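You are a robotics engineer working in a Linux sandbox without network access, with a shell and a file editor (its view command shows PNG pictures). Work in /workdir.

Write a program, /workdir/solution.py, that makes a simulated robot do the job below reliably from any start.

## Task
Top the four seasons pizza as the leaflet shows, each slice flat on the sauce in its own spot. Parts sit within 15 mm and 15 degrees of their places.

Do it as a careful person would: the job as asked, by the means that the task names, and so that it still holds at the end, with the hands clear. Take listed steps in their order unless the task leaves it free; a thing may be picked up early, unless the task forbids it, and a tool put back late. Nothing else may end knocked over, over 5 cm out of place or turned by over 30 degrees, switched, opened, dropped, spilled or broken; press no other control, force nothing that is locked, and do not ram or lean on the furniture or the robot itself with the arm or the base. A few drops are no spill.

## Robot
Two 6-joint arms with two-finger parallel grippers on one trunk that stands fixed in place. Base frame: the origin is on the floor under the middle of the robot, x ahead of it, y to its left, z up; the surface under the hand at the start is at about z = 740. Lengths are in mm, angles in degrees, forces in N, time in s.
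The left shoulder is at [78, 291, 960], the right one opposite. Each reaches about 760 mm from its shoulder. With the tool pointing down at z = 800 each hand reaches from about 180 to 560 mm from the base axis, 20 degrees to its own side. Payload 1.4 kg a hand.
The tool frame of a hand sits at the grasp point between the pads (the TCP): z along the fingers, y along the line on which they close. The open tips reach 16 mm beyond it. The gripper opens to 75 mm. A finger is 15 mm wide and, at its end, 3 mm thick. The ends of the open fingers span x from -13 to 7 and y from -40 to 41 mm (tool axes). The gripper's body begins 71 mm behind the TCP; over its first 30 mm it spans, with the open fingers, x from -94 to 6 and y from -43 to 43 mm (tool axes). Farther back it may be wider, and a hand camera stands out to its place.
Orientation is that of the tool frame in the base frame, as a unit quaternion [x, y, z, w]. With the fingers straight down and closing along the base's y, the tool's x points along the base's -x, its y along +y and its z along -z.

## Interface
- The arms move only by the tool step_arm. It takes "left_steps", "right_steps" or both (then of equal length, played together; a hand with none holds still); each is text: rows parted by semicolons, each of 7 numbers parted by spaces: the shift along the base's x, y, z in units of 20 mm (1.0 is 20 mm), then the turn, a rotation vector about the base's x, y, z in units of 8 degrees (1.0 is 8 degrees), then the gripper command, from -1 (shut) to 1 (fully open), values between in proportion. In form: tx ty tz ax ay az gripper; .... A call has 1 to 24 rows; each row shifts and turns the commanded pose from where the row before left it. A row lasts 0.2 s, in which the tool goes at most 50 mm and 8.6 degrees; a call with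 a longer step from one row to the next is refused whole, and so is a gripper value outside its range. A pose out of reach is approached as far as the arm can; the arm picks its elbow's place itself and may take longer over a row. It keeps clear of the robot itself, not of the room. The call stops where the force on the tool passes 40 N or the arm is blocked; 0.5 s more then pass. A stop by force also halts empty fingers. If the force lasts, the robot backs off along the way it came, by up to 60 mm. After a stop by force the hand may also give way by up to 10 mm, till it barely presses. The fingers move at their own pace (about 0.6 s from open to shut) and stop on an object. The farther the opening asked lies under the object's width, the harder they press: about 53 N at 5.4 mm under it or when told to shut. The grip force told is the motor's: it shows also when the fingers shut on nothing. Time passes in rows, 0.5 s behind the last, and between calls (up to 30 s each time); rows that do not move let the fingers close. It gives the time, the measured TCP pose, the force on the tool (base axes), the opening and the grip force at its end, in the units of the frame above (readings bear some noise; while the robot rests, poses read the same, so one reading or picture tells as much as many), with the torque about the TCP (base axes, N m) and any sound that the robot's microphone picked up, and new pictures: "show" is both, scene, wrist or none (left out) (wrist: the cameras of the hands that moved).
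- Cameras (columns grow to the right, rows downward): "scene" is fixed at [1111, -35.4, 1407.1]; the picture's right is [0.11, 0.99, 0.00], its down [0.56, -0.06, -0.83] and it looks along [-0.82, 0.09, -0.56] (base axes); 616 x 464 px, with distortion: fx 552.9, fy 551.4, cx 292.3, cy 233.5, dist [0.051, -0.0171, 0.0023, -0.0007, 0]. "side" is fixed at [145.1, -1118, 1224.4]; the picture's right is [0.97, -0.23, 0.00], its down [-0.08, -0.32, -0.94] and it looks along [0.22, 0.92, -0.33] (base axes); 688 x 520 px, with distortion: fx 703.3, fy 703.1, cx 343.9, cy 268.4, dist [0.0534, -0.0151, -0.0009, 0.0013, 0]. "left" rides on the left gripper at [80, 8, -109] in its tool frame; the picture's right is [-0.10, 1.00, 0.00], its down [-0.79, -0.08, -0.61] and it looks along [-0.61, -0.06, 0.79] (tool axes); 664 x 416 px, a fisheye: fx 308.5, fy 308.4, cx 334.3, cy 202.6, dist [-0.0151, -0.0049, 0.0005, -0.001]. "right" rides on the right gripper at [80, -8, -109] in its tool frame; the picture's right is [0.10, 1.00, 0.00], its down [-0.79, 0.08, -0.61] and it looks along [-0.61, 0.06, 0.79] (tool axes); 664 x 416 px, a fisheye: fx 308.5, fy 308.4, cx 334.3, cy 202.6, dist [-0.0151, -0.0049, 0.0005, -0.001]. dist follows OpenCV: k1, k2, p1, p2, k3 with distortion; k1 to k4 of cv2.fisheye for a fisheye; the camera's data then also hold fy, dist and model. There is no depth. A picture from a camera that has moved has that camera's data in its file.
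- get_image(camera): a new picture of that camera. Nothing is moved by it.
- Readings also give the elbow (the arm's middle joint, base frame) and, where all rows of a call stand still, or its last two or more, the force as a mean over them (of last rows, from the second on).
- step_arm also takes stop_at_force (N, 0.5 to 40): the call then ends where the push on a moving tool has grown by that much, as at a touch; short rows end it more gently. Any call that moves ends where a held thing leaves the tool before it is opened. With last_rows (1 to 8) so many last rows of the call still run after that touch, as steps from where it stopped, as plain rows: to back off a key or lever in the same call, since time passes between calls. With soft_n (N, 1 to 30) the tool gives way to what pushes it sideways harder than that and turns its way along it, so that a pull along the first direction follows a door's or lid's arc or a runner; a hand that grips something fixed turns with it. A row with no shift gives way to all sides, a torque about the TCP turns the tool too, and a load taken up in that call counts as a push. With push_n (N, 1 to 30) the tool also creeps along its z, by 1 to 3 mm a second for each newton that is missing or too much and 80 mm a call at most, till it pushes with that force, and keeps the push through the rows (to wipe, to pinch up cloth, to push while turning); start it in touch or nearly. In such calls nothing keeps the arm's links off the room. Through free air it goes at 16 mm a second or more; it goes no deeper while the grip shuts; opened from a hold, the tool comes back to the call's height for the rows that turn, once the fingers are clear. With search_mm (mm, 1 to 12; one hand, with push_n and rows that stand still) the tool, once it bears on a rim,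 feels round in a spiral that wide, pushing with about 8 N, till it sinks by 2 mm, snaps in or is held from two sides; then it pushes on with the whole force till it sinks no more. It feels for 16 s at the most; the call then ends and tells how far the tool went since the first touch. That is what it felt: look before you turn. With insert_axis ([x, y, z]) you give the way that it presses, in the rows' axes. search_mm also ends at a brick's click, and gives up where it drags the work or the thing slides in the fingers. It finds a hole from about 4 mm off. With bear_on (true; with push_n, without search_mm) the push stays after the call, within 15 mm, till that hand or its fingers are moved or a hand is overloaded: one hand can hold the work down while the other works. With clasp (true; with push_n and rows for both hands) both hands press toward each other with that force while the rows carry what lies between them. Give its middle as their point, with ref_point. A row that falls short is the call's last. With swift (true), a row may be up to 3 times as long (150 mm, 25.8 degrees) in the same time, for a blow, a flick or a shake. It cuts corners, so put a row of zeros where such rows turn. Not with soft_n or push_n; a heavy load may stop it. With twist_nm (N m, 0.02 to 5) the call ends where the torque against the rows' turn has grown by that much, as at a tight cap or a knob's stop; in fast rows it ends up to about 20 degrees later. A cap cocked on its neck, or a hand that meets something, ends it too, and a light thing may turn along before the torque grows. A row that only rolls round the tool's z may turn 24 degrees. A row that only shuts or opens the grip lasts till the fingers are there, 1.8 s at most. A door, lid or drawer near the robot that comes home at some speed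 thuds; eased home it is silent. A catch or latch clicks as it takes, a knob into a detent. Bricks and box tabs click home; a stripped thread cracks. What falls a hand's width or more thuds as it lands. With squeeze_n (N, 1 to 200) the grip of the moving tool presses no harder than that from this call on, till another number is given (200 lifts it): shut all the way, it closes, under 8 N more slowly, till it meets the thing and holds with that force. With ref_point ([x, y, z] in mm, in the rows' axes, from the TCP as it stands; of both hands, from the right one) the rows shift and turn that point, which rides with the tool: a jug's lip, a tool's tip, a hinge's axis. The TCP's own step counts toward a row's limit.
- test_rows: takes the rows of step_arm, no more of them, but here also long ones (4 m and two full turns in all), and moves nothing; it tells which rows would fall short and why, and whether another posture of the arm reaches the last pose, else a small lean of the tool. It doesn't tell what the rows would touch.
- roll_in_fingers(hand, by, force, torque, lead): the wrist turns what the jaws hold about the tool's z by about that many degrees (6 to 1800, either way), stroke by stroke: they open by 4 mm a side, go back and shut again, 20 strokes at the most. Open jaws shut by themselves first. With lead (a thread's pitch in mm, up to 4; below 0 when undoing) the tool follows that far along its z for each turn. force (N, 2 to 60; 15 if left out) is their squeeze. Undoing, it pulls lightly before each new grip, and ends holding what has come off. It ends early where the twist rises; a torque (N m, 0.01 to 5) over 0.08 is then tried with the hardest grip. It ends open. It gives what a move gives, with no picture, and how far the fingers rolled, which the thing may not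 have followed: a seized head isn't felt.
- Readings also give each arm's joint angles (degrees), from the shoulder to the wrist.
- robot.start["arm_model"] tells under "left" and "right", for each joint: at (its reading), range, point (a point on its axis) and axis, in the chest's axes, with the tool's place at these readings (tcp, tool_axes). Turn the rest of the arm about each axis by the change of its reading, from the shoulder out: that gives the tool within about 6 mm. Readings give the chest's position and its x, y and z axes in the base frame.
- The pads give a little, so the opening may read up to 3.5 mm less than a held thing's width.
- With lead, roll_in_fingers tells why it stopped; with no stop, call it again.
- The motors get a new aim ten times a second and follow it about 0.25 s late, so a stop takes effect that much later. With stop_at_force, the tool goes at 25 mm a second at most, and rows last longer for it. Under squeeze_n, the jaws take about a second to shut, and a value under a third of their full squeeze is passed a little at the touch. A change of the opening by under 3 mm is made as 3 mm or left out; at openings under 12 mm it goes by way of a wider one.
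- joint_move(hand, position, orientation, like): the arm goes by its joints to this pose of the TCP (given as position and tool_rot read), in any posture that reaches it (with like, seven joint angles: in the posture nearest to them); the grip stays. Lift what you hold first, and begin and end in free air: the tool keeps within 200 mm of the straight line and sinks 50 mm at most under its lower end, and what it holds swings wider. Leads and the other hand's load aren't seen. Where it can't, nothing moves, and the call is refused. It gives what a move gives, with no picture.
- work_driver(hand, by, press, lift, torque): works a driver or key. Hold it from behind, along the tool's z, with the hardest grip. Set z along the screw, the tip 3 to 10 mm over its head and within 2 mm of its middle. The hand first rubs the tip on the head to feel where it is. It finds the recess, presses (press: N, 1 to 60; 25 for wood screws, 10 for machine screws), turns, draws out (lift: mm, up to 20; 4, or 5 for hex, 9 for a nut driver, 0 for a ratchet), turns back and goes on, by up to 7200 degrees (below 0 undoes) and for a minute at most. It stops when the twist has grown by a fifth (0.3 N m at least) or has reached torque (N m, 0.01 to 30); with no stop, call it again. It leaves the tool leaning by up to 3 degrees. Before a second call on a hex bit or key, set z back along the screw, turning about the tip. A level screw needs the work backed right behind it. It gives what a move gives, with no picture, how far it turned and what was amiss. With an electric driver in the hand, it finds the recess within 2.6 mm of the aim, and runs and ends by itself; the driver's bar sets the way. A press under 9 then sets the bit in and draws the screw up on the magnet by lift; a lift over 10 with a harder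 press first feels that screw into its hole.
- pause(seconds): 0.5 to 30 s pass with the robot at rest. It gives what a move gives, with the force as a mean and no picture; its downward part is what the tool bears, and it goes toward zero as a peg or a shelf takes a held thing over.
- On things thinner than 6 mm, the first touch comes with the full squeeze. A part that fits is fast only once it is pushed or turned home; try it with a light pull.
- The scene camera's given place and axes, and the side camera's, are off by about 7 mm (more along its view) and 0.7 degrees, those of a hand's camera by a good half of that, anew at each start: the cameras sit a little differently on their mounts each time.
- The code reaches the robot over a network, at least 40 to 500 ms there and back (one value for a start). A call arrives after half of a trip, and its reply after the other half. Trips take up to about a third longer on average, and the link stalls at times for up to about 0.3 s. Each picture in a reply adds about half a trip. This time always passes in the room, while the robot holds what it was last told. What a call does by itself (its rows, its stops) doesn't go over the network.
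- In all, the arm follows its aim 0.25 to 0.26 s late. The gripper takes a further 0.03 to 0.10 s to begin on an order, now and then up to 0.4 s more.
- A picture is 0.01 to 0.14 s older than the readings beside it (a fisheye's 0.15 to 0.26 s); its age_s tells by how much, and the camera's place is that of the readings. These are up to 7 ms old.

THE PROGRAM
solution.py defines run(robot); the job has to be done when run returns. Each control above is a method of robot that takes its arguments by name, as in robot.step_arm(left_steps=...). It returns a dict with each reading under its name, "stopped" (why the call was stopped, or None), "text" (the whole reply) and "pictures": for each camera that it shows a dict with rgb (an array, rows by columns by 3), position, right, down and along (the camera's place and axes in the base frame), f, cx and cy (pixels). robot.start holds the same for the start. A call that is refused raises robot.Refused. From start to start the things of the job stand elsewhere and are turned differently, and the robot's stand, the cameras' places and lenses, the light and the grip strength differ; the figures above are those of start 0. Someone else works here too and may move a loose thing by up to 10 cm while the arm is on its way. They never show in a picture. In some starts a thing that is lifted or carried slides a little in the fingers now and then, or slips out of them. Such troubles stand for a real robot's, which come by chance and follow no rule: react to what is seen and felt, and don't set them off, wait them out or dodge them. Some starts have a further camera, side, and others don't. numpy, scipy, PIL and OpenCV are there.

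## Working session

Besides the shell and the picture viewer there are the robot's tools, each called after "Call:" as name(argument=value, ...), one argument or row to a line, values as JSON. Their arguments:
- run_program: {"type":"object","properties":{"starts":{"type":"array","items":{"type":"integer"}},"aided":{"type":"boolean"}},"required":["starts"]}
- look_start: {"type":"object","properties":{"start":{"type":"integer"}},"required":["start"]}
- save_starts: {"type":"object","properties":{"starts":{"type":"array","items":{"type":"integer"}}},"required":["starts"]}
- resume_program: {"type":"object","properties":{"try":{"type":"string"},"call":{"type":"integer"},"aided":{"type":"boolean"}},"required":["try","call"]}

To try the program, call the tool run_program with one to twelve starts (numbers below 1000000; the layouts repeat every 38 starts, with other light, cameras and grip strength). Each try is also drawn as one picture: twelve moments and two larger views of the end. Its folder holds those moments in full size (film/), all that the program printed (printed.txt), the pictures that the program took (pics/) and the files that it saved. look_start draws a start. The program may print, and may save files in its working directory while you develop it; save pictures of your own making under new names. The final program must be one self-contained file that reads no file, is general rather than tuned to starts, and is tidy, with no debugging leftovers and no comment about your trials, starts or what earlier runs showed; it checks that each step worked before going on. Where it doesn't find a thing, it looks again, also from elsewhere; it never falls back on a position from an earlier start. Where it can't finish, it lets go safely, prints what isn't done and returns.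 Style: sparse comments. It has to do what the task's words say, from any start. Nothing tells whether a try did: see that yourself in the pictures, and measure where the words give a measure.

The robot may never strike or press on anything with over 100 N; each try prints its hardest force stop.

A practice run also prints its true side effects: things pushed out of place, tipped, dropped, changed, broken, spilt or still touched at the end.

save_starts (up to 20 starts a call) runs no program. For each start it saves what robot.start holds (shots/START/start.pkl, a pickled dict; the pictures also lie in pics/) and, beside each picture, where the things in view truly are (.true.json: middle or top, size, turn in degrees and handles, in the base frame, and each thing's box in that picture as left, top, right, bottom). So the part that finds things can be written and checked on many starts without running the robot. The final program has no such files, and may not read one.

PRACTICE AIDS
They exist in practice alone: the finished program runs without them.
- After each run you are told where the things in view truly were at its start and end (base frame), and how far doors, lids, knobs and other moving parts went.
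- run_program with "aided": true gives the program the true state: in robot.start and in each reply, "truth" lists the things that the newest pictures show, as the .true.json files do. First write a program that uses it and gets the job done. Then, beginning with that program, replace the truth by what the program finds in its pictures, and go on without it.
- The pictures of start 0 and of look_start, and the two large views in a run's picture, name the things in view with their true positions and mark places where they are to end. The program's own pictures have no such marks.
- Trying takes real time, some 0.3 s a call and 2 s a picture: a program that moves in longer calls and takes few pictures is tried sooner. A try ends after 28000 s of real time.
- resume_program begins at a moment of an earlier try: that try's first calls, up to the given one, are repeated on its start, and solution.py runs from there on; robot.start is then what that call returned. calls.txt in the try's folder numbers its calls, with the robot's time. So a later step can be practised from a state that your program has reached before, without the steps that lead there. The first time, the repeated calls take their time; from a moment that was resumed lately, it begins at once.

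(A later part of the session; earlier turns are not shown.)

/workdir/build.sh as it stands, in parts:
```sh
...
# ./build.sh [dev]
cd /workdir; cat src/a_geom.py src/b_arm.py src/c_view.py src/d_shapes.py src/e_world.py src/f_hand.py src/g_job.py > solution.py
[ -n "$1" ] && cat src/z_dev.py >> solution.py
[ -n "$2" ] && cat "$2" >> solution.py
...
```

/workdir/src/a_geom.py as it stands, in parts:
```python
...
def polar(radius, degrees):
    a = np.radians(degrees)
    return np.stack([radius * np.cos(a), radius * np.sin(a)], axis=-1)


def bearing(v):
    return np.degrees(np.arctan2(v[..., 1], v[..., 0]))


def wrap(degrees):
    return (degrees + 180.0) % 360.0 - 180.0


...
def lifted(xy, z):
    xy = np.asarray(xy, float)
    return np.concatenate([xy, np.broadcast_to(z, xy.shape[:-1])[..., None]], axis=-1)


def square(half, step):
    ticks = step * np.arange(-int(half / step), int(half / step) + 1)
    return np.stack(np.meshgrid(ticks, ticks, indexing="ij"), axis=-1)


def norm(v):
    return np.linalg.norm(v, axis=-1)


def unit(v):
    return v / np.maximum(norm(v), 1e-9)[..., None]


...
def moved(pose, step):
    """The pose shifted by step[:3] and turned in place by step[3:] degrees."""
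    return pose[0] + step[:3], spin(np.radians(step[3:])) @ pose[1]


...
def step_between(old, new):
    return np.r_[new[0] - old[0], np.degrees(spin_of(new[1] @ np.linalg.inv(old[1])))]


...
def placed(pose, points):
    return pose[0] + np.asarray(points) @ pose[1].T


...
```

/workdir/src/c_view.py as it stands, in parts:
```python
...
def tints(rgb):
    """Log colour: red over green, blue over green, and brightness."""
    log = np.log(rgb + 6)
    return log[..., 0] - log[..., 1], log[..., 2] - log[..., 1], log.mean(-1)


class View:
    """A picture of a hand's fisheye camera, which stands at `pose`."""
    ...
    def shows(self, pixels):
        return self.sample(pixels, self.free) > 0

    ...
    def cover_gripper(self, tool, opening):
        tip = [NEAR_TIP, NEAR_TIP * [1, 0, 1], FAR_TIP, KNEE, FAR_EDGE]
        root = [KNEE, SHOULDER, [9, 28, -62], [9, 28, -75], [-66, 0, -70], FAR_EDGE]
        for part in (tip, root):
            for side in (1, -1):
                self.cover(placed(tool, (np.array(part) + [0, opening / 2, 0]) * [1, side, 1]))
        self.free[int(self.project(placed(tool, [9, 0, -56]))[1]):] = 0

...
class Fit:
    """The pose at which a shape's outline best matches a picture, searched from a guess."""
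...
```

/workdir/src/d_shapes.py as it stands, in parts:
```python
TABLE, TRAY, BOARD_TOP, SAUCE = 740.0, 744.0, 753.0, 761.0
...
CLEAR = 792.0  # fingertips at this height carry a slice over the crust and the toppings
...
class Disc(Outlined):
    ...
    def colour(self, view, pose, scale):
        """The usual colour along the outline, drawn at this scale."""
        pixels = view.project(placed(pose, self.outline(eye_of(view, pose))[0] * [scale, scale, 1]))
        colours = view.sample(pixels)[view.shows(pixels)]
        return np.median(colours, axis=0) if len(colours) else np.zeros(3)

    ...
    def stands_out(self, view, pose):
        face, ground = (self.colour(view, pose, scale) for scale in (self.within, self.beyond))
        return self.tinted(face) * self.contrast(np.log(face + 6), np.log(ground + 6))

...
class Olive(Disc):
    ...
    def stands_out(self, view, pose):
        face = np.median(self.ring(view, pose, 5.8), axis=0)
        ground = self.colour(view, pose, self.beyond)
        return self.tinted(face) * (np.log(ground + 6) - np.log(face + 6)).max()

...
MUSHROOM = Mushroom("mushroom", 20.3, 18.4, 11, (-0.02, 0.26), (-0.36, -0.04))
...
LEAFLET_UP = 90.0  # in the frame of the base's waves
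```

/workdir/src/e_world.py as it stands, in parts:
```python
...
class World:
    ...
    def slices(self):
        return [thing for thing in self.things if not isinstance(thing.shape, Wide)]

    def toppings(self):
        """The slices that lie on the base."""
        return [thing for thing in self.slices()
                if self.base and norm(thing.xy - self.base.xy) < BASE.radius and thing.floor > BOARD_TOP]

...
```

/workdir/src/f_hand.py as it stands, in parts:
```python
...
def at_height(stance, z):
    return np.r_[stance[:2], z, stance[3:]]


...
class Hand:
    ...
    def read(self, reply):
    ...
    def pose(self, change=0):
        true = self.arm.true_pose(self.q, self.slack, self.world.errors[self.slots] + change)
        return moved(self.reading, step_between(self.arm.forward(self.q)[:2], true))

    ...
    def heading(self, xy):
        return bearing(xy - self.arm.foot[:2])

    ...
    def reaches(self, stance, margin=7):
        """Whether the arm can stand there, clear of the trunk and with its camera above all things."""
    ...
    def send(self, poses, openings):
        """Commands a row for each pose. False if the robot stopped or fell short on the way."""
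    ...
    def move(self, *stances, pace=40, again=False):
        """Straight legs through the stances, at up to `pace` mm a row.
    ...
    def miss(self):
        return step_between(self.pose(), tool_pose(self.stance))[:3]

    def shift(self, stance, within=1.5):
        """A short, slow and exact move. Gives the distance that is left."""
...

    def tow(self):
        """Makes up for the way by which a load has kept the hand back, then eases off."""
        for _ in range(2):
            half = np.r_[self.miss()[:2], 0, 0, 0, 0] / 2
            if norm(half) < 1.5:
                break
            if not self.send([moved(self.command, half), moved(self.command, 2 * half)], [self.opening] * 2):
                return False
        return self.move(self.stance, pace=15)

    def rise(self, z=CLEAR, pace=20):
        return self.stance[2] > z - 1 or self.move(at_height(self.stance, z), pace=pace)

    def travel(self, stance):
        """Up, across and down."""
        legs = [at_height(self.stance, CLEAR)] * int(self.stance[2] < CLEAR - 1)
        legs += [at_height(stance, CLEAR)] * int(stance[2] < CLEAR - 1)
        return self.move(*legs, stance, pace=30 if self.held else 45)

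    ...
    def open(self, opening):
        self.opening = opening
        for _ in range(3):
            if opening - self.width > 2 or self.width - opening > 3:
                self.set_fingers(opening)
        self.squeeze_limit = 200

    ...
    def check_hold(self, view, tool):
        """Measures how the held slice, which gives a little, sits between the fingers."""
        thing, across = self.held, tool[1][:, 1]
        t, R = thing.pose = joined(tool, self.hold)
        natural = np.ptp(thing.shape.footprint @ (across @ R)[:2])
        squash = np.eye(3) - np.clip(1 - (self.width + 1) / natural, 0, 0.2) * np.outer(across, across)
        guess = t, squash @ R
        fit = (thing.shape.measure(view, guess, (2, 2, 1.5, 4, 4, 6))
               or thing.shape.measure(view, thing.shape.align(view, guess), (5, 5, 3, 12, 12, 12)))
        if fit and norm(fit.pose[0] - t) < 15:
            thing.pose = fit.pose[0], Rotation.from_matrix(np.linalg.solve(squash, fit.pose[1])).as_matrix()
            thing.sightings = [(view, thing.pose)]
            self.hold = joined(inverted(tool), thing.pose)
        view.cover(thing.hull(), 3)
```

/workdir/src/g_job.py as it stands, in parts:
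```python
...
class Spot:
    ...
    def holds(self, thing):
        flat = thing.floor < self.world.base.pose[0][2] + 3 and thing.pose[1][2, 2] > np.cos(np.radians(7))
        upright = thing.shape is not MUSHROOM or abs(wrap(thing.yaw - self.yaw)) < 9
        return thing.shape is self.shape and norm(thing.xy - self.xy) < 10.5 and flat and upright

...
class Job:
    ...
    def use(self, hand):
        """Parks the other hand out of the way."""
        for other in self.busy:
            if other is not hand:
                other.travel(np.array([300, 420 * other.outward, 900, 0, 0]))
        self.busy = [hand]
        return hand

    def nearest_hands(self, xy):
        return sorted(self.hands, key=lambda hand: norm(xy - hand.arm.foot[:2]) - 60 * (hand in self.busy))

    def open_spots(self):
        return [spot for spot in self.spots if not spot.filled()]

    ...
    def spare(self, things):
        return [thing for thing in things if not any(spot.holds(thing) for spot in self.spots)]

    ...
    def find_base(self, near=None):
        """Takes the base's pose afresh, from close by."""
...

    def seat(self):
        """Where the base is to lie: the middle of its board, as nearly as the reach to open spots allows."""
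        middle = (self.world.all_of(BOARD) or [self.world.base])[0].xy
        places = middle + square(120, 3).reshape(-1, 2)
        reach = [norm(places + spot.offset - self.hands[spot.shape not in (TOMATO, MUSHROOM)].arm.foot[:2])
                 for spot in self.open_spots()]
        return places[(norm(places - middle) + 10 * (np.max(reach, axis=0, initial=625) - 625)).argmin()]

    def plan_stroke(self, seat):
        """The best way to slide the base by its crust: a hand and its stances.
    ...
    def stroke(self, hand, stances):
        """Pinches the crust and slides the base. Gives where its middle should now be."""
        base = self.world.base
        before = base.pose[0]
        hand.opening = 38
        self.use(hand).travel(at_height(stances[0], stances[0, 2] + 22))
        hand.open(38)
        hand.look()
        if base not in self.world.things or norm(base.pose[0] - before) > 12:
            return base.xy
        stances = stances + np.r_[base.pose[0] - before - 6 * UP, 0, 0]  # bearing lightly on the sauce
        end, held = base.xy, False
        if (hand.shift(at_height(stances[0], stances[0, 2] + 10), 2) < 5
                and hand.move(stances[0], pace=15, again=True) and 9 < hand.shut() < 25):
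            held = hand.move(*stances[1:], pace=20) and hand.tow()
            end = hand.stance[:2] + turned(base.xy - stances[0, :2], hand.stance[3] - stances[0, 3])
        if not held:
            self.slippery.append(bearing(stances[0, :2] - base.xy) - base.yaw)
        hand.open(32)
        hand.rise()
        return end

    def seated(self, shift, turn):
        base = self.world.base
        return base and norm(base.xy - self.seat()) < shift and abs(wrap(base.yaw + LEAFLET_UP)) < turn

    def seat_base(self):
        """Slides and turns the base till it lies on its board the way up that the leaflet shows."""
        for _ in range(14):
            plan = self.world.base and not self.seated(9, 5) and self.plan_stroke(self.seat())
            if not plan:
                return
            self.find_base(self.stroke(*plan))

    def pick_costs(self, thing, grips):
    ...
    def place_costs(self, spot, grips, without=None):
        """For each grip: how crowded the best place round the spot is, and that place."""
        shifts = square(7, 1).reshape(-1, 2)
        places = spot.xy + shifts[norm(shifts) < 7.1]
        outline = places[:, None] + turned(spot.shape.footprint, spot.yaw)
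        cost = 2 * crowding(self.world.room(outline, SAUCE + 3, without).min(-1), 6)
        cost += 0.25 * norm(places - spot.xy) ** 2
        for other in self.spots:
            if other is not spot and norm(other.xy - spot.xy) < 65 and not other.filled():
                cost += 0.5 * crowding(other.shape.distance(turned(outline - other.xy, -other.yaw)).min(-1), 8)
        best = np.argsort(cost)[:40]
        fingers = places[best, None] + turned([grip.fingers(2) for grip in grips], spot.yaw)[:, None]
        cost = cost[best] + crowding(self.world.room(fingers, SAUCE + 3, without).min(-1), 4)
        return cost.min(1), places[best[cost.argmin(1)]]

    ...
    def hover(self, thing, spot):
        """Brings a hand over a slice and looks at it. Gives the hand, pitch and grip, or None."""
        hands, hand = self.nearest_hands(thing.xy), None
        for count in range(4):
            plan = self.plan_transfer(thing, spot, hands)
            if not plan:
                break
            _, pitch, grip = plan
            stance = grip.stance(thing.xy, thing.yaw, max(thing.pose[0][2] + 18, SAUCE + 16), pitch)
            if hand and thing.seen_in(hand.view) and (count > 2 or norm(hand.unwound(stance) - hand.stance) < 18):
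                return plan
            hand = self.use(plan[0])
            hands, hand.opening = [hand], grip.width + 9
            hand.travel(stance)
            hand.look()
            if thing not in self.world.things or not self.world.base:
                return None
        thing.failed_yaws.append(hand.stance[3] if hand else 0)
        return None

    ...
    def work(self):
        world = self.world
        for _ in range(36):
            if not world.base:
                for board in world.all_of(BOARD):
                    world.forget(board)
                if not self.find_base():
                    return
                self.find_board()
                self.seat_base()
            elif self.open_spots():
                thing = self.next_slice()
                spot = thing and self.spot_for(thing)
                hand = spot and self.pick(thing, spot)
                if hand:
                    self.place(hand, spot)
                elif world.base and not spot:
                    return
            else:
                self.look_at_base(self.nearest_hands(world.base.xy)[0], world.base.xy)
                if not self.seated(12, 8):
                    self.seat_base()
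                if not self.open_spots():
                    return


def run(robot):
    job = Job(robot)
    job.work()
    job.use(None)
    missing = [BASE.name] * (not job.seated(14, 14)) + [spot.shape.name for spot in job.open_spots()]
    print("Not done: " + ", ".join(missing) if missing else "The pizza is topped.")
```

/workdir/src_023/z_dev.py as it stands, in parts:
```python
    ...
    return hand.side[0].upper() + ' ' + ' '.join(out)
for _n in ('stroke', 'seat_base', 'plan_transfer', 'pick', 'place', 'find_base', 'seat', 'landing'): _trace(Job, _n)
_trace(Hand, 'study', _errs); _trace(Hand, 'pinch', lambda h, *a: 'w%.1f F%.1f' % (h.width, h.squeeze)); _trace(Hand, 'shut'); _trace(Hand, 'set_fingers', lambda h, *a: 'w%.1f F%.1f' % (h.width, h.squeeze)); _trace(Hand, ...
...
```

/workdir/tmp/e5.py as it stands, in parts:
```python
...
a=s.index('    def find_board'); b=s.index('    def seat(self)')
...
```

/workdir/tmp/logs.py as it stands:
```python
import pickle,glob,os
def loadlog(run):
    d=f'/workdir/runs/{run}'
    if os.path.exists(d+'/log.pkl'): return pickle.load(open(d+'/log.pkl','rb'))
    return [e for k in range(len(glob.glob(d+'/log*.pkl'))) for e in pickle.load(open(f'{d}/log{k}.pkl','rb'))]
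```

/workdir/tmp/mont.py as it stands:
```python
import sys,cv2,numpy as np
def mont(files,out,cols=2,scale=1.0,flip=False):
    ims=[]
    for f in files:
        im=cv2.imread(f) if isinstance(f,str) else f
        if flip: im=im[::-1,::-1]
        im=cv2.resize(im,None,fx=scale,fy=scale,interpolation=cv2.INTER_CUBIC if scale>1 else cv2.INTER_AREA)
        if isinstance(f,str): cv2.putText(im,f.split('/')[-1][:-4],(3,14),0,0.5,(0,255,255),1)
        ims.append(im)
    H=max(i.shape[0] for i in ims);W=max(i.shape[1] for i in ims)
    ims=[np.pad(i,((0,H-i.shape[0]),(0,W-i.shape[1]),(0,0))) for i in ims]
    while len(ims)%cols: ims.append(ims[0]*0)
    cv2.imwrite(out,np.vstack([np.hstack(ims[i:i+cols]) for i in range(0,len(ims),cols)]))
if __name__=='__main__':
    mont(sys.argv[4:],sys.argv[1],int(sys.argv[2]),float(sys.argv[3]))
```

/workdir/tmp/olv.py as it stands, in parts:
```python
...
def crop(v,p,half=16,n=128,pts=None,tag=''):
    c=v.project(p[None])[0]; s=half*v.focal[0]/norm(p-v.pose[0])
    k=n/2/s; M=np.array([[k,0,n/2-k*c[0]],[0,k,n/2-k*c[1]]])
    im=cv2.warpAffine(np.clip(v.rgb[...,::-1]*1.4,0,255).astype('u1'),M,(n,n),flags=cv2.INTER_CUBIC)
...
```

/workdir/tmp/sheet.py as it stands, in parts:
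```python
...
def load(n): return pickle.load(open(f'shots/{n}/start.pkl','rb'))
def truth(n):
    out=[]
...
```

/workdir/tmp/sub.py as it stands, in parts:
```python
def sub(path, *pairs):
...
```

View /workdir/tmp/a.png

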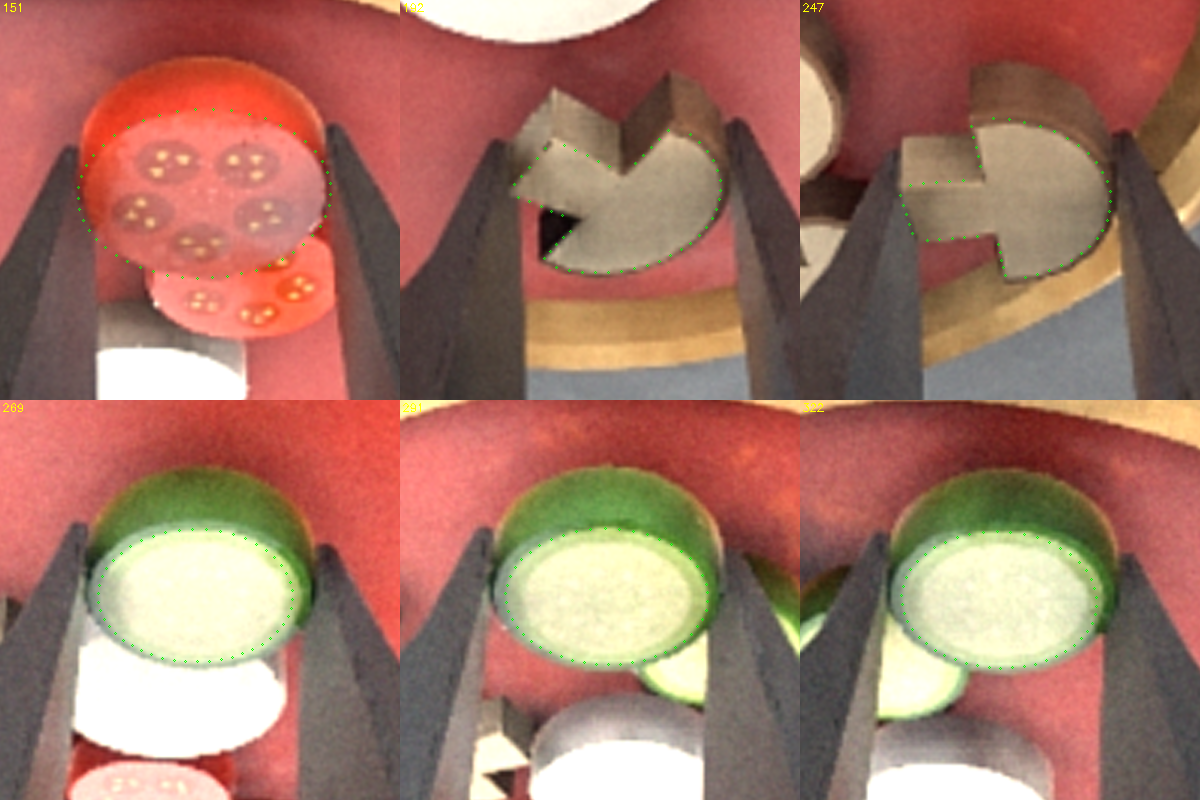

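```bash
cd /workdir; cat > tmp/hold2.py <<'EOF'
import sys,pickle,glob; sys.path.insert(0,'tmp')
exec(''.join(open(f'src/{f}.py').read() for f in('a_geom','b_arm','c_view','d_shapes')))
np.set_printoptions(linewidth=200,suppress=True,precision=1)
E={}
for f in sorted(glob.glob('tmp/holds_*.pkl')):
    for c in pickle.load(open(f,'rb')):
        if c.get('off') is None: continue
        x=c['x']; true=np.r_[x['centre'][:2],x['foot_top_z'][1]]+c['off']
        corr=c['tool_after'][0]-c['tool'][0]
        ray=unit(c['post'][0]-c['pose'][0]); d=c['post'][0]-c['pre'][0]
        if norm(c['pre'][0]+corr-true)>12: continue
        row=[c['pre'][0]+corr-true]+[c['post'][0]-(1-w)*ray*(ray@d)+corr-true for w in (0,.3,1)]
        print(c['run'],c['i'],c['name'][:3],'t',x['tilt'],*row,'depth %.1f'%(ray@d), 'tilt %.1f'%np.degrees(np.arccos(c['post'][1][2,2])))
        E.setdefault(c['name'],[]).append(norm(np.array(row)))
for k,v in E.items(): print(k,np.sqrt((np.array(v)**2).mean(0)))
EOF
python3 tmp/hold2.py
```

```text
023_start11 40 moz t 0 [ 1.7 -1.2  1.2] [ 2.  -1.7  0.9] [ 2.4 -1.2  0.6] [ 3.5 -0.3 -0. ] depth 2.3 tilt 0.1
023_start11 59 tom t 2 [-1.2 -0.8 -0.4] [-0.5  0.1  0.6] [0.2 0.2 0.1] [ 1.7  0.2 -1. ] depth 2.7 tilt 1.7
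023_start11 83 tom t 0 [0.6 0.7 0.2] [0.9 0.1 0.3] [1.3 0.1 0. ] [ 2.3  0.3 -0.7] depth 1.8 tilt 0.2
023_start11 116 tom t 2 [ 0.9  1.1 -0.2] [ 1.1  0.  -0.2] [ 1.3  0.  -0.3] [ 1.5  0.1 -0.5] depth 0.5 tilt 2.3
023_start11 138 tom t 1 [ 0.7 -1.6  0.2] [ 1.  -1.6  0.5] [ 1.5 -1.  -0. ] [ 2.6  0.4 -1.3] depth 3.1 tilt 0.6
023_start11 215 tom t 0 [ 1.2 -0.5 -0.3] [ 1.   0.2 -0.6] [ 0.8  0.1 -0.6] [ 0.3  0.1 -0.5] depth -0.7 tilt 0.7
023_start11 233 mus t 1 [-0.  -2.  -0.5] [ 1.5 -0.7 -0.4] [ 2.1 -1.4 -0.9] [ 3.4 -2.8 -2. ] depth 3.2 tilt 1.4
023_start11 257 mus t 1 [ 0.8  0.2 -0.7] [ 0.1 -0.7 -0.3] [ 0.4 -1.1 -0.5] [ 1.3 -2.2 -1.2] depth 2.1 tilt 0.9
023_start11 277 mus t 1 [ 0.7  0.8 -0.4] [ 0.7  0.8 -0.4] [ 0.7  0.8 -0.4] [ 0.7  0.8 -0.4] depth 0.0 tilt 1.3
023_start11 299 cou t 0 [ 2.3 -0.3 -0.8] [ 2.1  0.5 -0.3] [ 2.1  0.5 -0.2] [ 2.   0.4 -0.2] depth -0.1 tilt 1.8
023_start11 337 cou t 0 [ 2.4  0.2 -1. ] [ 2.2  0.5 -0.7] [ 3.   2.2 -2.2] [ 4.7  6.1 -5.7] depth 7.9 tilt 2.5
023_start11 353 cou t 1 [ 1.  -0.3 -0.6] [ 0.5  0.3 -0.6] [ 1.2  0.7 -1.3] [ 2.7  1.8 -2.8] depth 3.5 tilt 0.7
023_start11 385 oli t 0 [-0.  -1.5  0. ] [-0.5 -1.   0.1] [-0.7 -1.2  0.2] [-1.1 -1.6  0.5] depth -0.9 tilt 12.2
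023_start11 408 oli t 0 [-2.2 -0.2  0.3] [-1.7 -0.8  0.3] [-2.1 -1.2  0.4] [-3.  -2.1  0.9] depth -1.9 tilt 5.1
023_start37 151 moz t 1 [-0.8 -0.4  0.7] [-0.8 -0.6  0.5] [-0.3  0.1 -0.2] [ 0.8  1.7 -1.8] depth 3.6 tilt 0.7
023_start37 172 tom t 1 [-0.2  2.7 -0.2] [0.2 0.3 0.3] [ 0.7  0.3 -0.1] [ 1.8  0.3 -1.1] depth 2.2 tilt 1.5
023_start37 190 tom t 0 [ 2.7 -0.5  0.3] [ 0.6 -0.6  0.9] [ 0.6 -0.9  0.6] [ 0.5 -1.5  0.1] depth 1.2 tilt 0.5
024_start30 43 moz t 1 [ 0.5  1.2 -0.3] [ 1.6 -1.  -0.6] [ 1.3 -1.2 -0.4] [ 0.6 -1.6  0.1] depth -1.4 tilt 3.4
024_start30 62 tom t 0 [-0.  -0.7  0.8] [ 0.1 -0.3  0.9] [ 0.4 -0.3  0.7] [ 1.  -0.4  0.3] depth 1.1 tilt 0.5
024_start30 85 tom t 0 [ 1.4 -0.9  0.4] [ 0.8 -0.3  0.4] [ 1.1 -0.   0.2] [ 1.8  0.6 -0.1] depth 1.4 tilt 0.5
024_start30 112 tom t 1 [-0.1  0.4 -0.5] [0.1 0.1 0.1] [ 0.8  0.1 -0.1] [ 2.6  0.1 -0.7] depth 2.7 tilt 1.1
024_start30 142 mus t 1 [ 0.8  0.8 -0.2] [ 0.8  0.8 -0.2] [ 0.8  0.8 -0.2] [ 0.8  0.8 -0.2] depth 0.0 tilt 0.6
024_start30 165 mus t 0 [-2.3 -0.1 -0.2] [-2.3 -0.1 -0.2] [-2.3 -0.1 -0.2] [-2.3 -0.1 -0.2] depth 0.0 tilt 0.3
024_start30 184 mus t 0 [ 0.   1.  -0.8] [ 0.   1.  -0.8] [ 0.   1.  -0.8] [ 0.   1.  -0.8] depth 0.0 tilt 0.1
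024_start30 209 cou t 0 [ 2.3  0.1 -1. ] [ 1.8  1.4 -0.6] [ 1.5  1.1 -0.4] [0.6 0.6 0.2] depth -1.6 tilt 4.1
024_start30 233 cou t 0 [ 0.1  1.1 -1.2] [ 0.8  0.9 -1. ] [ 1.   1.3 -1.4] [ 1.4  2.2 -2.3] depth 1.9 tilt 0.7
024_start30 255 cou t 1 [ 0.4  0.4 -1. ] [ 1.2  0.1 -0.5] [ 1.4  0.2 -0.6] [ 1.8  0.4 -1. ] depth 0.9 tilt 5.0
024_start30 284 oli t 0 [0.2 0.2 0.2] [0.2 0.1 0.1] [-0.4 -0.4  0.6] [-1.8 -1.6  2. ] depth -3.2 tilt 2.0
024_start30 306 oli t 0 [-0.7  0.2 -0.2] [-0.5 -0.1 -0.3] [-0.5 -0.1 -0.3] [-0.6 -0.1 -0.2] depth -0.1 tilt 3.5
024_start30 331 oli t 0 [-0.8 -0.3 -0.4] [-0.6 -0.2  0.1] [-0.4 -0.  -0.1] [-0.   0.3 -0.4] depth 0.9 tilt 4.0
024_start30 349 oli t 0 [-0.1  0.2  0.3] [-0.7  0.5  0.1] [-0.6  0.6  0. ] [-0.5  0.7 -0.2] depth 0.4 tilt 1.8
024_start30 372 oli t 0 [-1.5  0.1  0.3] [-1.3  0.1  0.6] [-1.4  0.1  0.7] [-1.7 -0.1  1. ] depth -0.6 tilt 2.0
024_start30 469 moz t 0 [-0.5 -0.2  0.7] [-0.1 -0.6  1. ] [ 0.2 -0.6  0.8] [ 0.8 -0.4  0.3] depth 1.2 tilt 1.2
024_start30 493 tom t 0 [-0.5 -0.3 -0.1] [-0.1 -0.3 -0.1] [-0.1 -0.9 -0.5] [-0.1 -2.4 -1.3] depth 2.5 tilt 0.4
024_start30 515 tom t 1 [-1.   0.7  0.4] [-1.   0.8  0.6] [-0.2  0.8  0.3] [ 1.7  0.9 -0.3] depth 2.8 tilt 0.5
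024_start30 537 tom t 0 [-0.2  1.   0.2] [0.2 0.4 0.1] [0.4 0.6 0.1] [ 0.6  0.8 -0.1] depth 0.6 tilt 0.2
024_start30 557 moz t 0 [-0.1  1.2  1. ] [ 0.  -0.2  0.5] [-0.1 -0.2  0.6] [-0.2 -0.2  0.7] depth -0.3 tilt 0.3
024_start30 579 mus t 0 [0.9 1.5 0.4] [0.9 1.5 0.4] [0.9 1.5 0.4] [0.9 1.5 0.4] depth 0.0 tilt 0.6
024_start30 599 mus t 1 [-0.1  0.5 -0. ] [-0.4  0.1  0.1] [ 0.1 -0.6 -0.3] [ 1.5 -2.2 -1.2] depth 3.4 tilt 2.3
024_start30 620 cou t 0 [ 0.6 -0.8  0.8] [ 1.  -1.1  1.1] [ 1.3 -0.9  0.8] [ 2.  -0.6  0.1] depth 1.5 tilt 4.3
024_start30 643 mus t 0 [-0.5  0.3  0.2] [-0.5  0.3  0.2] [-0.5  0.3  0.2] [-0.5  0.3  0.2] depth 0.0 tilt 0.2
024_start30 668 mus t 1 [ 0.8  0.9 -1. ] [ 0.8  0.9 -1. ] [ 0.8  0.9 -1. ] [ 0.8  0.9 -1. ] depth 0.0 tilt 0.6
024_start30 688 moz t 0 [-0.4 -0.1  0. ] [-0.1 -1.1  0.1] [ 0.1 -1.  -0.1] [ 0.8 -0.9 -0.5] depth 1.1 tilt 0.5
024_start30 705 mus t 0 [-0.2  0.1  0.7] [-0.2  0.1  0.7] [-0.2  0.1  0.7] [-0.2  0.1  0.7] depth 0.0 tilt 0.5
024_start30 724 oli t 0 [ 0.1 -0.7 -0.4] [-0.1 -0.6 -0.5] [-0.  -0.4 -0.3] [ 0.1 -0.1 -0. ] depth -0.7 tilt 2.0
024_start30 750 cou t 0 [ 1.  -1.5  0.3] [ 0.2 -0.4  1. ] [ 0.4 -0.1  0.7] [0.7 0.5 0.1] depth 1.3 tilt 3.1
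024_start30 779 oli t 0 [-0.3  1.9 -0.2] [-0.5  0.9  0.3] [-0.6  1.   0.5] [-1.   1.3  0.8] depth -0.8 tilt 1.7
024_start30 805 cou t 0 [-0.4  0.1  0.6] [0.4 0.  0.9] [0.5 0.3 0.6] [0.9 0.9 0. ] depth 1.3 tilt 3.7
024_start30 844 oli t 0 [-0.1  1.4  0.2] [-0.4  0.4  0.4] [-0.2  0.3  0.2] [ 0.3  0.  -0.3] depth 1.1 tilt 1.8
024_start37 102 moz t 0 [-0.4 -0.1 -0.2] [-1.3  0.4 -0.3] [-1.1  0.8 -0.6] [-0.5  1.6 -1.5] depth 1.9 tilt 2.2
024_start37 123 tom t 0 [ 0.3  1.5 -0.3] [1.  0.2 0.3] [1.2 0.2 0.1] [ 1.7  0.3 -0.4] depth 1.0 tilt 0.5
024_start37 151 tom t 0 [-0.  -0.8 -0.3] [ 0.6 -1.  -0.1] [ 0.6 -1.3 -0.3] [ 0.5 -1.8 -0.8] depth 1.0 tilt 0.8
024_start37 171 tom t 0 [ 0.5  0.8 -0.8] [ 0.8  0.2 -0.6] [ 1.   0.2 -1. ] [ 1.4  0.2 -1.8] depth 1.3 tilt 0.6
024_start37 192 mus t 1 [-3.6 -1.4 -0.1] [-0.9 -0.1  0.7] [-0.1 -1.1 -0.4] [ 1.7 -3.4 -2.9] depth 5.6 tilt 2.6
024_start37 211 mus t 0 [0.7 0.4 0.7] [0.7 0.4 0.7] [0.7 0.4 0.7] [0.7 0.4 0.7] depth 0.0 tilt 0.9
024_start37 247 mus t 0 [-2.5 -0.3 -1.1] [-0.7 -0.9 -0.5] [-0.7 -1.2 -0.8] [-0.7 -2.1 -1.6] depth 1.7 tilt 1.9
024_start37 269 cou t 0 [ 0.9  1.9 -1.2] [ 1.6  1.5 -1.2] [ 2.7  3.2 -2.9] [ 5.3  6.9 -6.9] depth 8.7 tilt 1.6
024_start37 291 cou t 1 [ 0.8  0.6 -0.9] [-0.   1.1 -0.8] [ 0.3  1.8 -1.4] [ 0.9  3.2 -2.8] depth 3.1 tilt 0.7
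024_start37 322 cou t 1 [ 0.4  0.4 -0.4] [0.9 0.5 0.2] [ 2.4  1.5 -1.4] [ 5.7  3.8 -5.2] depth 7.9 tilt 1.8
024_start37 347 oli t 0 [-0.1  0.4  0.2] [-0.5  0.7  0.3] [-0.5  0.6  0.4] [-0.6  0.4  0.6] depth -0.5 tilt 0.7
024_start37 373 oli t 0 [-1.   1.3 -0.4] [-0.3  0.8 -0.6] [-0.5  0.3 -0.2] [-0.9 -0.7  0.9] depth -2.2 tilt 1.8
024_start37 399 oli t 1 [ 1.8 -0.1 -0.1] [ 0.4  0.5 -0.2] [0.3 0.3 0. ] [ 0.1 -0.2  0.5] depth -1.0 tilt 0.2
024_start37 429 oli t 0 [-0.1  0.2 -0.1] [ 0.2  0.1 -0.1] [ 0.3  0.2 -0.3] [ 0.5  0.6 -0.7] depth 0.8 tilt 1.4
mozzarella [1.3 1.6 1.5 2.1]
tomato [1.5 1.  1.1 2. ]
mushroom [1.8 1.3 1.5 2.5]
courgette [1.8 1.7 2.6 5.4]
olive [1.3 1.  1.1 1.7]
```

```bash
cd /workdir; cat > tmp/hold3.py <<'EOF'
import sys,pickle,glob; sys.path.insert(0,'tmp')
exec(open('tmp/olv.py').read().split("if __name__")[0])
ims=[]
for f in sorted(glob.glob('tmp/holds_*.pkl')):
    for c in pickle.load(open(f,'rb')):
        if c['name']!='mushroom': continue
        v=View(c['pic'],c['pose'],c['gains']); v.cover_gripper(c['tool'],c['width'])
        fit=Fit(v,MUSHROOM,c['pre'],(2,2,1.5,4,4,6))
        print(c['run'],c['i'],'sight %.2f support %.2f'%(fit.sight,fit.support),MUSHROOM.stands_out(v,fit.pose),np.array(tints(MUSHROOM.colour(v,fit.pose,.3))),step_between(c['pre'],fit.pose))
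        ims.append(crop(v,c['pre'][0],28,240,placed(fit.pose,MUSHROOM.points),str(c['i'])))
mont(ims,'tmp/a.png',5)
EOF
python3 tmp/hold3.py
```

```text
023_start11 233 sight 0.90 support 0.86 0.73264647 [ 0.09 -0.17  4.56] [ 3.43 -0.85 -1.47 -1.63 -1.81 -0.4 ]
023_start11 257 sight 0.90 support 0.91 0.14759886 [ 0.09 -0.16  4.5 ] [ 0.55 -2.35 -0.44 -1.36 -0.86 -1.56]
023_start11 277 sight 0.86 support 0.69 0.19891767 [ 0.08 -0.16  4.62] [ 0.23 -0.56 -0.5   0.14 -0.6   0.76]
024_start30 142 sight 0.76 support 0.73 0.09422973 [ 0.12 -0.18  4.34] [-0.79 -0.85  0.27 -0.77 -1.37 -0.82]
024_start30 165 sight 0.82 support 0.70 0.26770338 [ 0.08 -0.15  4.36] [ 2.21  1.36 -0.06  4.37  0.67  8.15]
024_start30 184 sight 0.80 support 0.59 0.084778585 [ 0.08 -0.13  4.35] [ 0.43  0.41 -0.12  4.55  2.92  9.99]
024_start30 579 sight 0.80 support 0.61 0.042394362 [ 0.08 -0.14  4.46] [ 1.8   0.96 -1.86  8.95  1.43 15.51]
024_start30 599 sight 0.94 support 0.89 0.6100496 [ 0.09 -0.15  4.43] [ 1.63 -2.75 -1.18 -1.62 -0.83 -2.64]
024_start30 643 sight 0.90 support 0.70 0.2304942 [ 0.09 -0.16  4.4 ] [-0.26 -0.75  0.57 -5.36 -0.2  -6.71]
024_start30 668 sight 0.90 support 0.64 0.1852187 [ 0.09 -0.16  4.49] [-2.11 -0.81  2.09 -7.02 -2.15 -9.44]
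024_start30 705 sight 0.90 support 0.70 0.30822933 [ 0.09 -0.15  4.44] [ 0.89 -1.79 -0.54 -2.64 -3.02 -3.52]
024_start37 192 sight 0.94 support 0.87 0.74603564 [ 0.11 -0.17  4.71] [ 5.62 -2.35 -3.21 -2.57 -1.22 -0.16]
024_start37 211 sight 0.94 support 0.86 0.04777217 [ 0.11 -0.17  4.65] [ 1.27 -3.69 -2.72 -2.07 -1.56 -0.04]
024_start37 247 sight 0.82 support 0.97 0.65858555 [ 0.13 -0.19  4.7 ] [ 1.7  -3.29 -1.75 -1.64 -1.34 -0.65]
```

View /workdir/tmp/a.png

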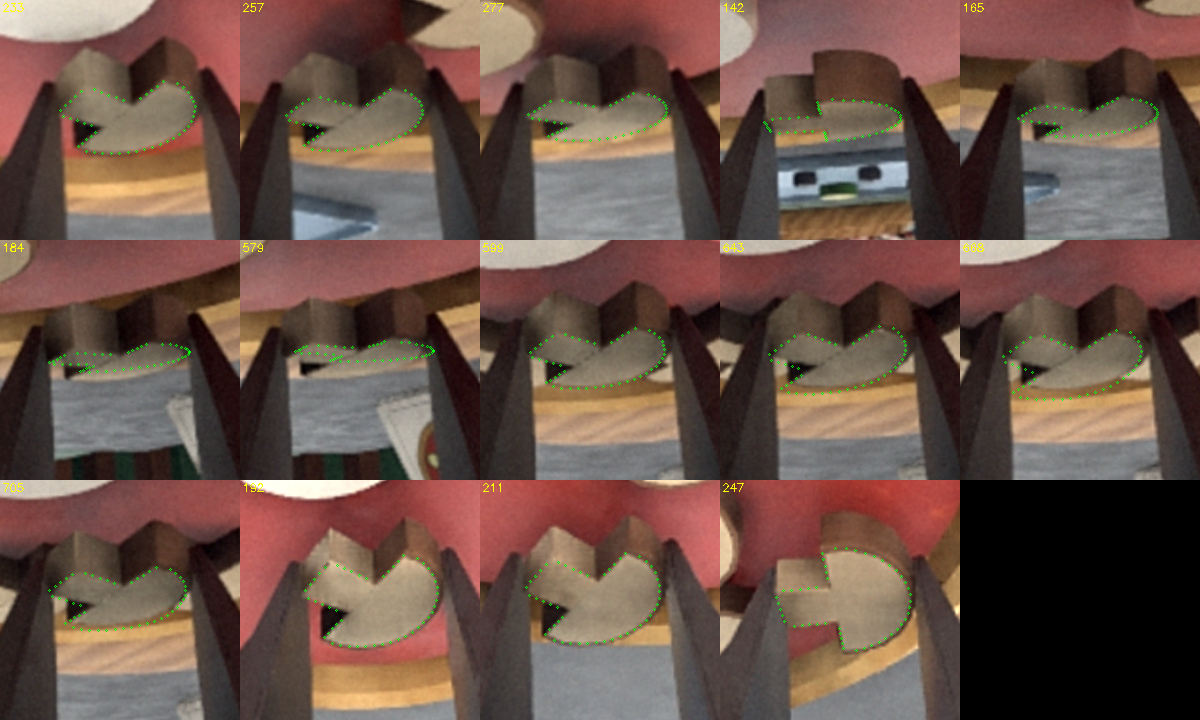

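```bash
cd /workdir; cat > tmp/e25.py <<'EOF'
import sys; sys.path.insert(0,'tmp')
from sub import sub
sub('src/f_hand.py',
('''            thing.pose = fit.pose[0], Rotation.from_matrix(np.linalg.solve(squash, fit.pose[1])).as_matrix()
''','''            ray = unit(fit.pose[0] - view.pose[0])  # along it, the slice's size tells too little
            thing.pose = (fit.pose[0] + ray * (ray @ (t - fit.pose[0])),
                          Rotation.from_matrix(np.linalg.solve(squash, fit.pose[1])).as_matrix())
'''))
sub('src/g_job.py',
('abs(wrap(thing.yaw - self.yaw)) < 9','abs(wrap(thing.yaw - self.yaw)) < 10'),
('norm(thing.xy - self.xy) < 10.5','norm(thing.xy - self.xy) < 11'),
('''    def seat(self):
        """Where the base is to lie: the middle of its board, as nearly as the reach to open spots allows."""''',
'''    def seat(self, spots):
        """Where the base is to lie: the middle of its board, as nearly as the reach to the spots allows."""'''),
('''                 for spot in self.open_spots()]
        return places''','''                 for spot in spots]
        return places'''),
('''    def seated(self, shift, turn):
        base = self.world.base
        return base and norm(base.xy - self.seat()) < shift and abs(wrap(base.yaw + LEAFLET_UP)) < turn

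    def seat_base(self):
        """Slides and turns the base till it lies on its board the way up that the leaflet shows."""
        for _ in range(14):
            plan = self.world.base and not self.seated(9, 5) and self.plan_stroke(self.seat())
            if not plan:
                return
            self.find_base(self.stroke(*plan))
''','''    def push(self, seat):
        """Eases the base along from behind, which leaves toppings at rest. False if no hand can."""
        base = self.world.base
        way = bearing(seat - base.xy)
        path = lifted([base.xy - polar(140, way), seat - polar(127, way)], BOARD_TOP + 6)
        for pitch, hand in itertools.product((26, 20, 14, 31, 36, 0), self.nearest_hands(path[1, :2])):
            yaw = way + 180 * (abs(wrap(way - hand.heading(path[0, :2]))) > 90)
            start, end = np.c_[path, [[yaw, pitch]] * 2]
            if hand.reaches(start) and hand.reaches(end):
                hand.opening = 75
                self.use(hand).travel(at_height(start, CLEAR))
                if hand.shift(start, 2) < 4 and hand.move(end, pace=4) and hand.tow(4):
                    hand.move(end - np.r_[polar(10, way), 0, 0, 0], pace=10)
                hand.rise()
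                return True
        return False

    def seat_base(self):
        """Slides and turns the base till it lies on its board the way up that the leaflet shows."""
        world, spots = self.world, self.open_spots()
        for _ in range(14):
            if not world.base:
                return
            seat, askew = self.seat(spots), abs(wrap(world.base.yaw + LEAFLET_UP))
            there = norm(world.base.xy - seat) < 9
            if world.toppings() and askew < 13:
                if there or not self.push(seat):
                    return
                self.find_base(seat)
            else:
                plan = not (there and askew < 5) and self.plan_stroke(seat)
                if not plan:
                    return
                self.find_base(self.stroke(*plan))

    def seated(self):
        base = self.world.base
        return base and norm(base.xy - self.seat([])) < 12 and abs(wrap(base.yaw + LEAFLET_UP)) < 13
'''),
('shifts = square(7, 1)','shifts = square(6, 1)'),('norm(shifts) < 7.1','norm(shifts) < 6.1'),
('without).min(-1), 6)\n        cost += 0.25 *','without).min(-1), 4.5)\n        cost += 0.35 *'),
('-other.yaw)).min(-1), 8)','-other.yaw)).min(-1), 6)'),
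('''            if thing not in self.world.things or not self.world.base:
                return None''','''            if not self.world.base or thing not in self.spare(self.world.slices()):
                return None'''),
('''                if not self.seated(12, 8):
                    self.seat_base()
                if not self.open_spots():''','''                if not self.open_spots() and not self.seated():
                    self.seat_base()
                if not self.open_spots():'''),
('not job.seated(14, 14)','not job.seated()'),
('hand.move(*stances[1:], pace=20) and hand.tow()','hand.move(*stances[1:], pace=20) and hand.tow(15)'),
)
sub('src/f_hand.py',
('''    def tow(self):
        """Makes up for the way by which a load has kept the hand back, then eases off."""
        for _ in range(2):
            half = np.r_[self.miss()[:2], 0, 0, 0, 0] / 2
            if norm(half) < 1.5:
                break
            if not self.send([moved(self.command, half), moved(self.command, 2 * half)], [self.opening] * 2):
                return False
        return self.move(self.stance, pace=15)
''','''    def tow(self, pace):
        """Makes up for the way by which a load has kept the hand back, then eases off."""
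        for _ in range(2):
            short = np.r_[self.miss()[:2], 0, 0, 0, 0]
            if norm(short) < 3:
                break
            parts = np.linspace(0, 1, 3 + int(norm(short) / pace))[1:]
            if not self.send([moved(self.command, part * short) for part in parts], [self.opening] * len(parts)):
                return False
        return self.move(self.stance, pace=15)
'''))
sub('src/z_dev.py',("('stroke', 'seat_base',","('stroke', 'push', 'seat_base',"))
EOF
python3 tmp/e25.py && ./build.sh dev; sed -n 1,30p tmp/t13.py; python3 - <<'EOF'
import sys; sys.path.insert(0,'/workdir/tmp')
import os; os.chdir('/workdir')
from sheet import truth
for n in range(38):
    T=truth(n)
    T=T if isinstance(T,list) else list(T.values())
    b=[t for t in T if 'board' in t['name']]; p=[t for t in T if t['name']=='pizza base']
    print(n,[round(x) for x in b[0]['centre']] if b else None,[round(x) for x in p[0]['centre']],p[0]['yaw'],p[0]['tilt'])
EOF
```

```text
1800 solution.py
import sys,pickle,time; sys.path.insert(0,'tmp')
from sheet import load,truth
exec(''.join(open(f'src/{f}.py').read() for f in('a_geom','b_arm','c_view','d_shapes','e_world','f_hand','g_job')))
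B=pickle.load(open('tmp/boards.pkl','rb'))
class Rb: pass
for n in map(int,sys.argv[1:]):
    r=Rb(); r.start=load(n); T=truth(n); j=Job(r); w=j.world; t0=time.time()
    w.add(Thing(BOARD,(lifted(B.get(n,[420,0]),753),np.eye(3))),[1]*6)
    w.add(Thing(BASE,(lifted(B.get(n,[420,0]),761),spin(UP*-np.pi/2))),[1]*6); w.base.pose[0][:2]=j.seat(); out=[]
    for s,_ in LEAFLET:
        for t,spot in zip([t for t in T if s.name in t['name']],[p for p in j.spots if p.shape is s]):
            th=Thing(s,(lifted(t['centre'][:2],t['foot_top_z'][1]),spin(UP*np.radians(t['yaw']+90)))); w.add(th,[1]*6)
            p=j.plan_transfer(th,spot,j.hands); out.append(s.name[:2]+(p[0].side[0].upper()+str(p[1])+'/%.0f'%np.degrees(p[0].arm.inverse(tool_pose(p[2].stance(th.xy,th.yaw,th.floor+3,p[1])),0,w.errors[p[0].slots],0)[2]) if p else 'NONE')); w.forget(th)
    print(n,np.round(w.base.xy-w.all_of(BOARD)[0].xy),*out,'%.0fs'%(time.time()-t0))
0 [433, 51, 746] [367, 39, 761] -46.0 0
1 None [533, -85, 761] 130.0 0
2 None [505, 125, 761] 69.0 0
3 None [366, -53, 761] 50.0 0
4 None [523, 180, 763] 24.0 1
5 [401, -48, 746] [433, -93, 761] -93.0 0
6 None [535, 81, 761] 70.0 0
7 None [476, -33, 761] -67.0 0
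8 None [458, -15, 761] -22.0 0
9 None [470, -86, 761] 100.0 0
10 None [428, -39, 761] -7.0 0
11 None [583, -45, 761] -52.0 0
12 None [441, 33, 761] -34.0 0
13 None [445, -11, 761] -101.0 0
14 [437, 122, 746] [467, 107, 761] -29.0 0
15 None [362, 175, 762] 1.0 0
16 [445, -20, 746] [444, -146, 761] -106.0 0
17 None [485, -146, 763] 105.0 0
18 None [496, 0, 761] -98.0 0
19 None [589, 87, 761] 18.0 0
20 None [484, 170, 762] -106.0 0
21 [461, 26, 746] [507, 100, 761] 24.0 0
22 None [430, -125, 761] -24.0 0
23 None [452, -4, 761] 8.0 0
24 None [479, 80, 761] 47.0 0
25 None [472, -131, 762] -62.0 0
26 [454, -7, 746] [410, -120, 761] -93.0 0
27 [436, -41, 746] [364, 78, 763] -172.0 1
28 None [481, 76, 761] 115.0 0
29 [500, -49, 746] [491, 88, 763] 121.0 1
30 None [539, -82, 761] -113.0 0
31 None [587, 98, 761] -72.0 0
32 [360, -49, 746] [342, -90, 761] 173.0 0
33 [384, 51, 746] [400, 6, 761] -31.0 0
34 None [559, -75, 761] -97.0 0
35 None [343, 104, 761] 145.0 0
36 None [577, -119, 761] 98.0 0
37 [357, 60, 746] [334, -20, 761] 66.0 0
```

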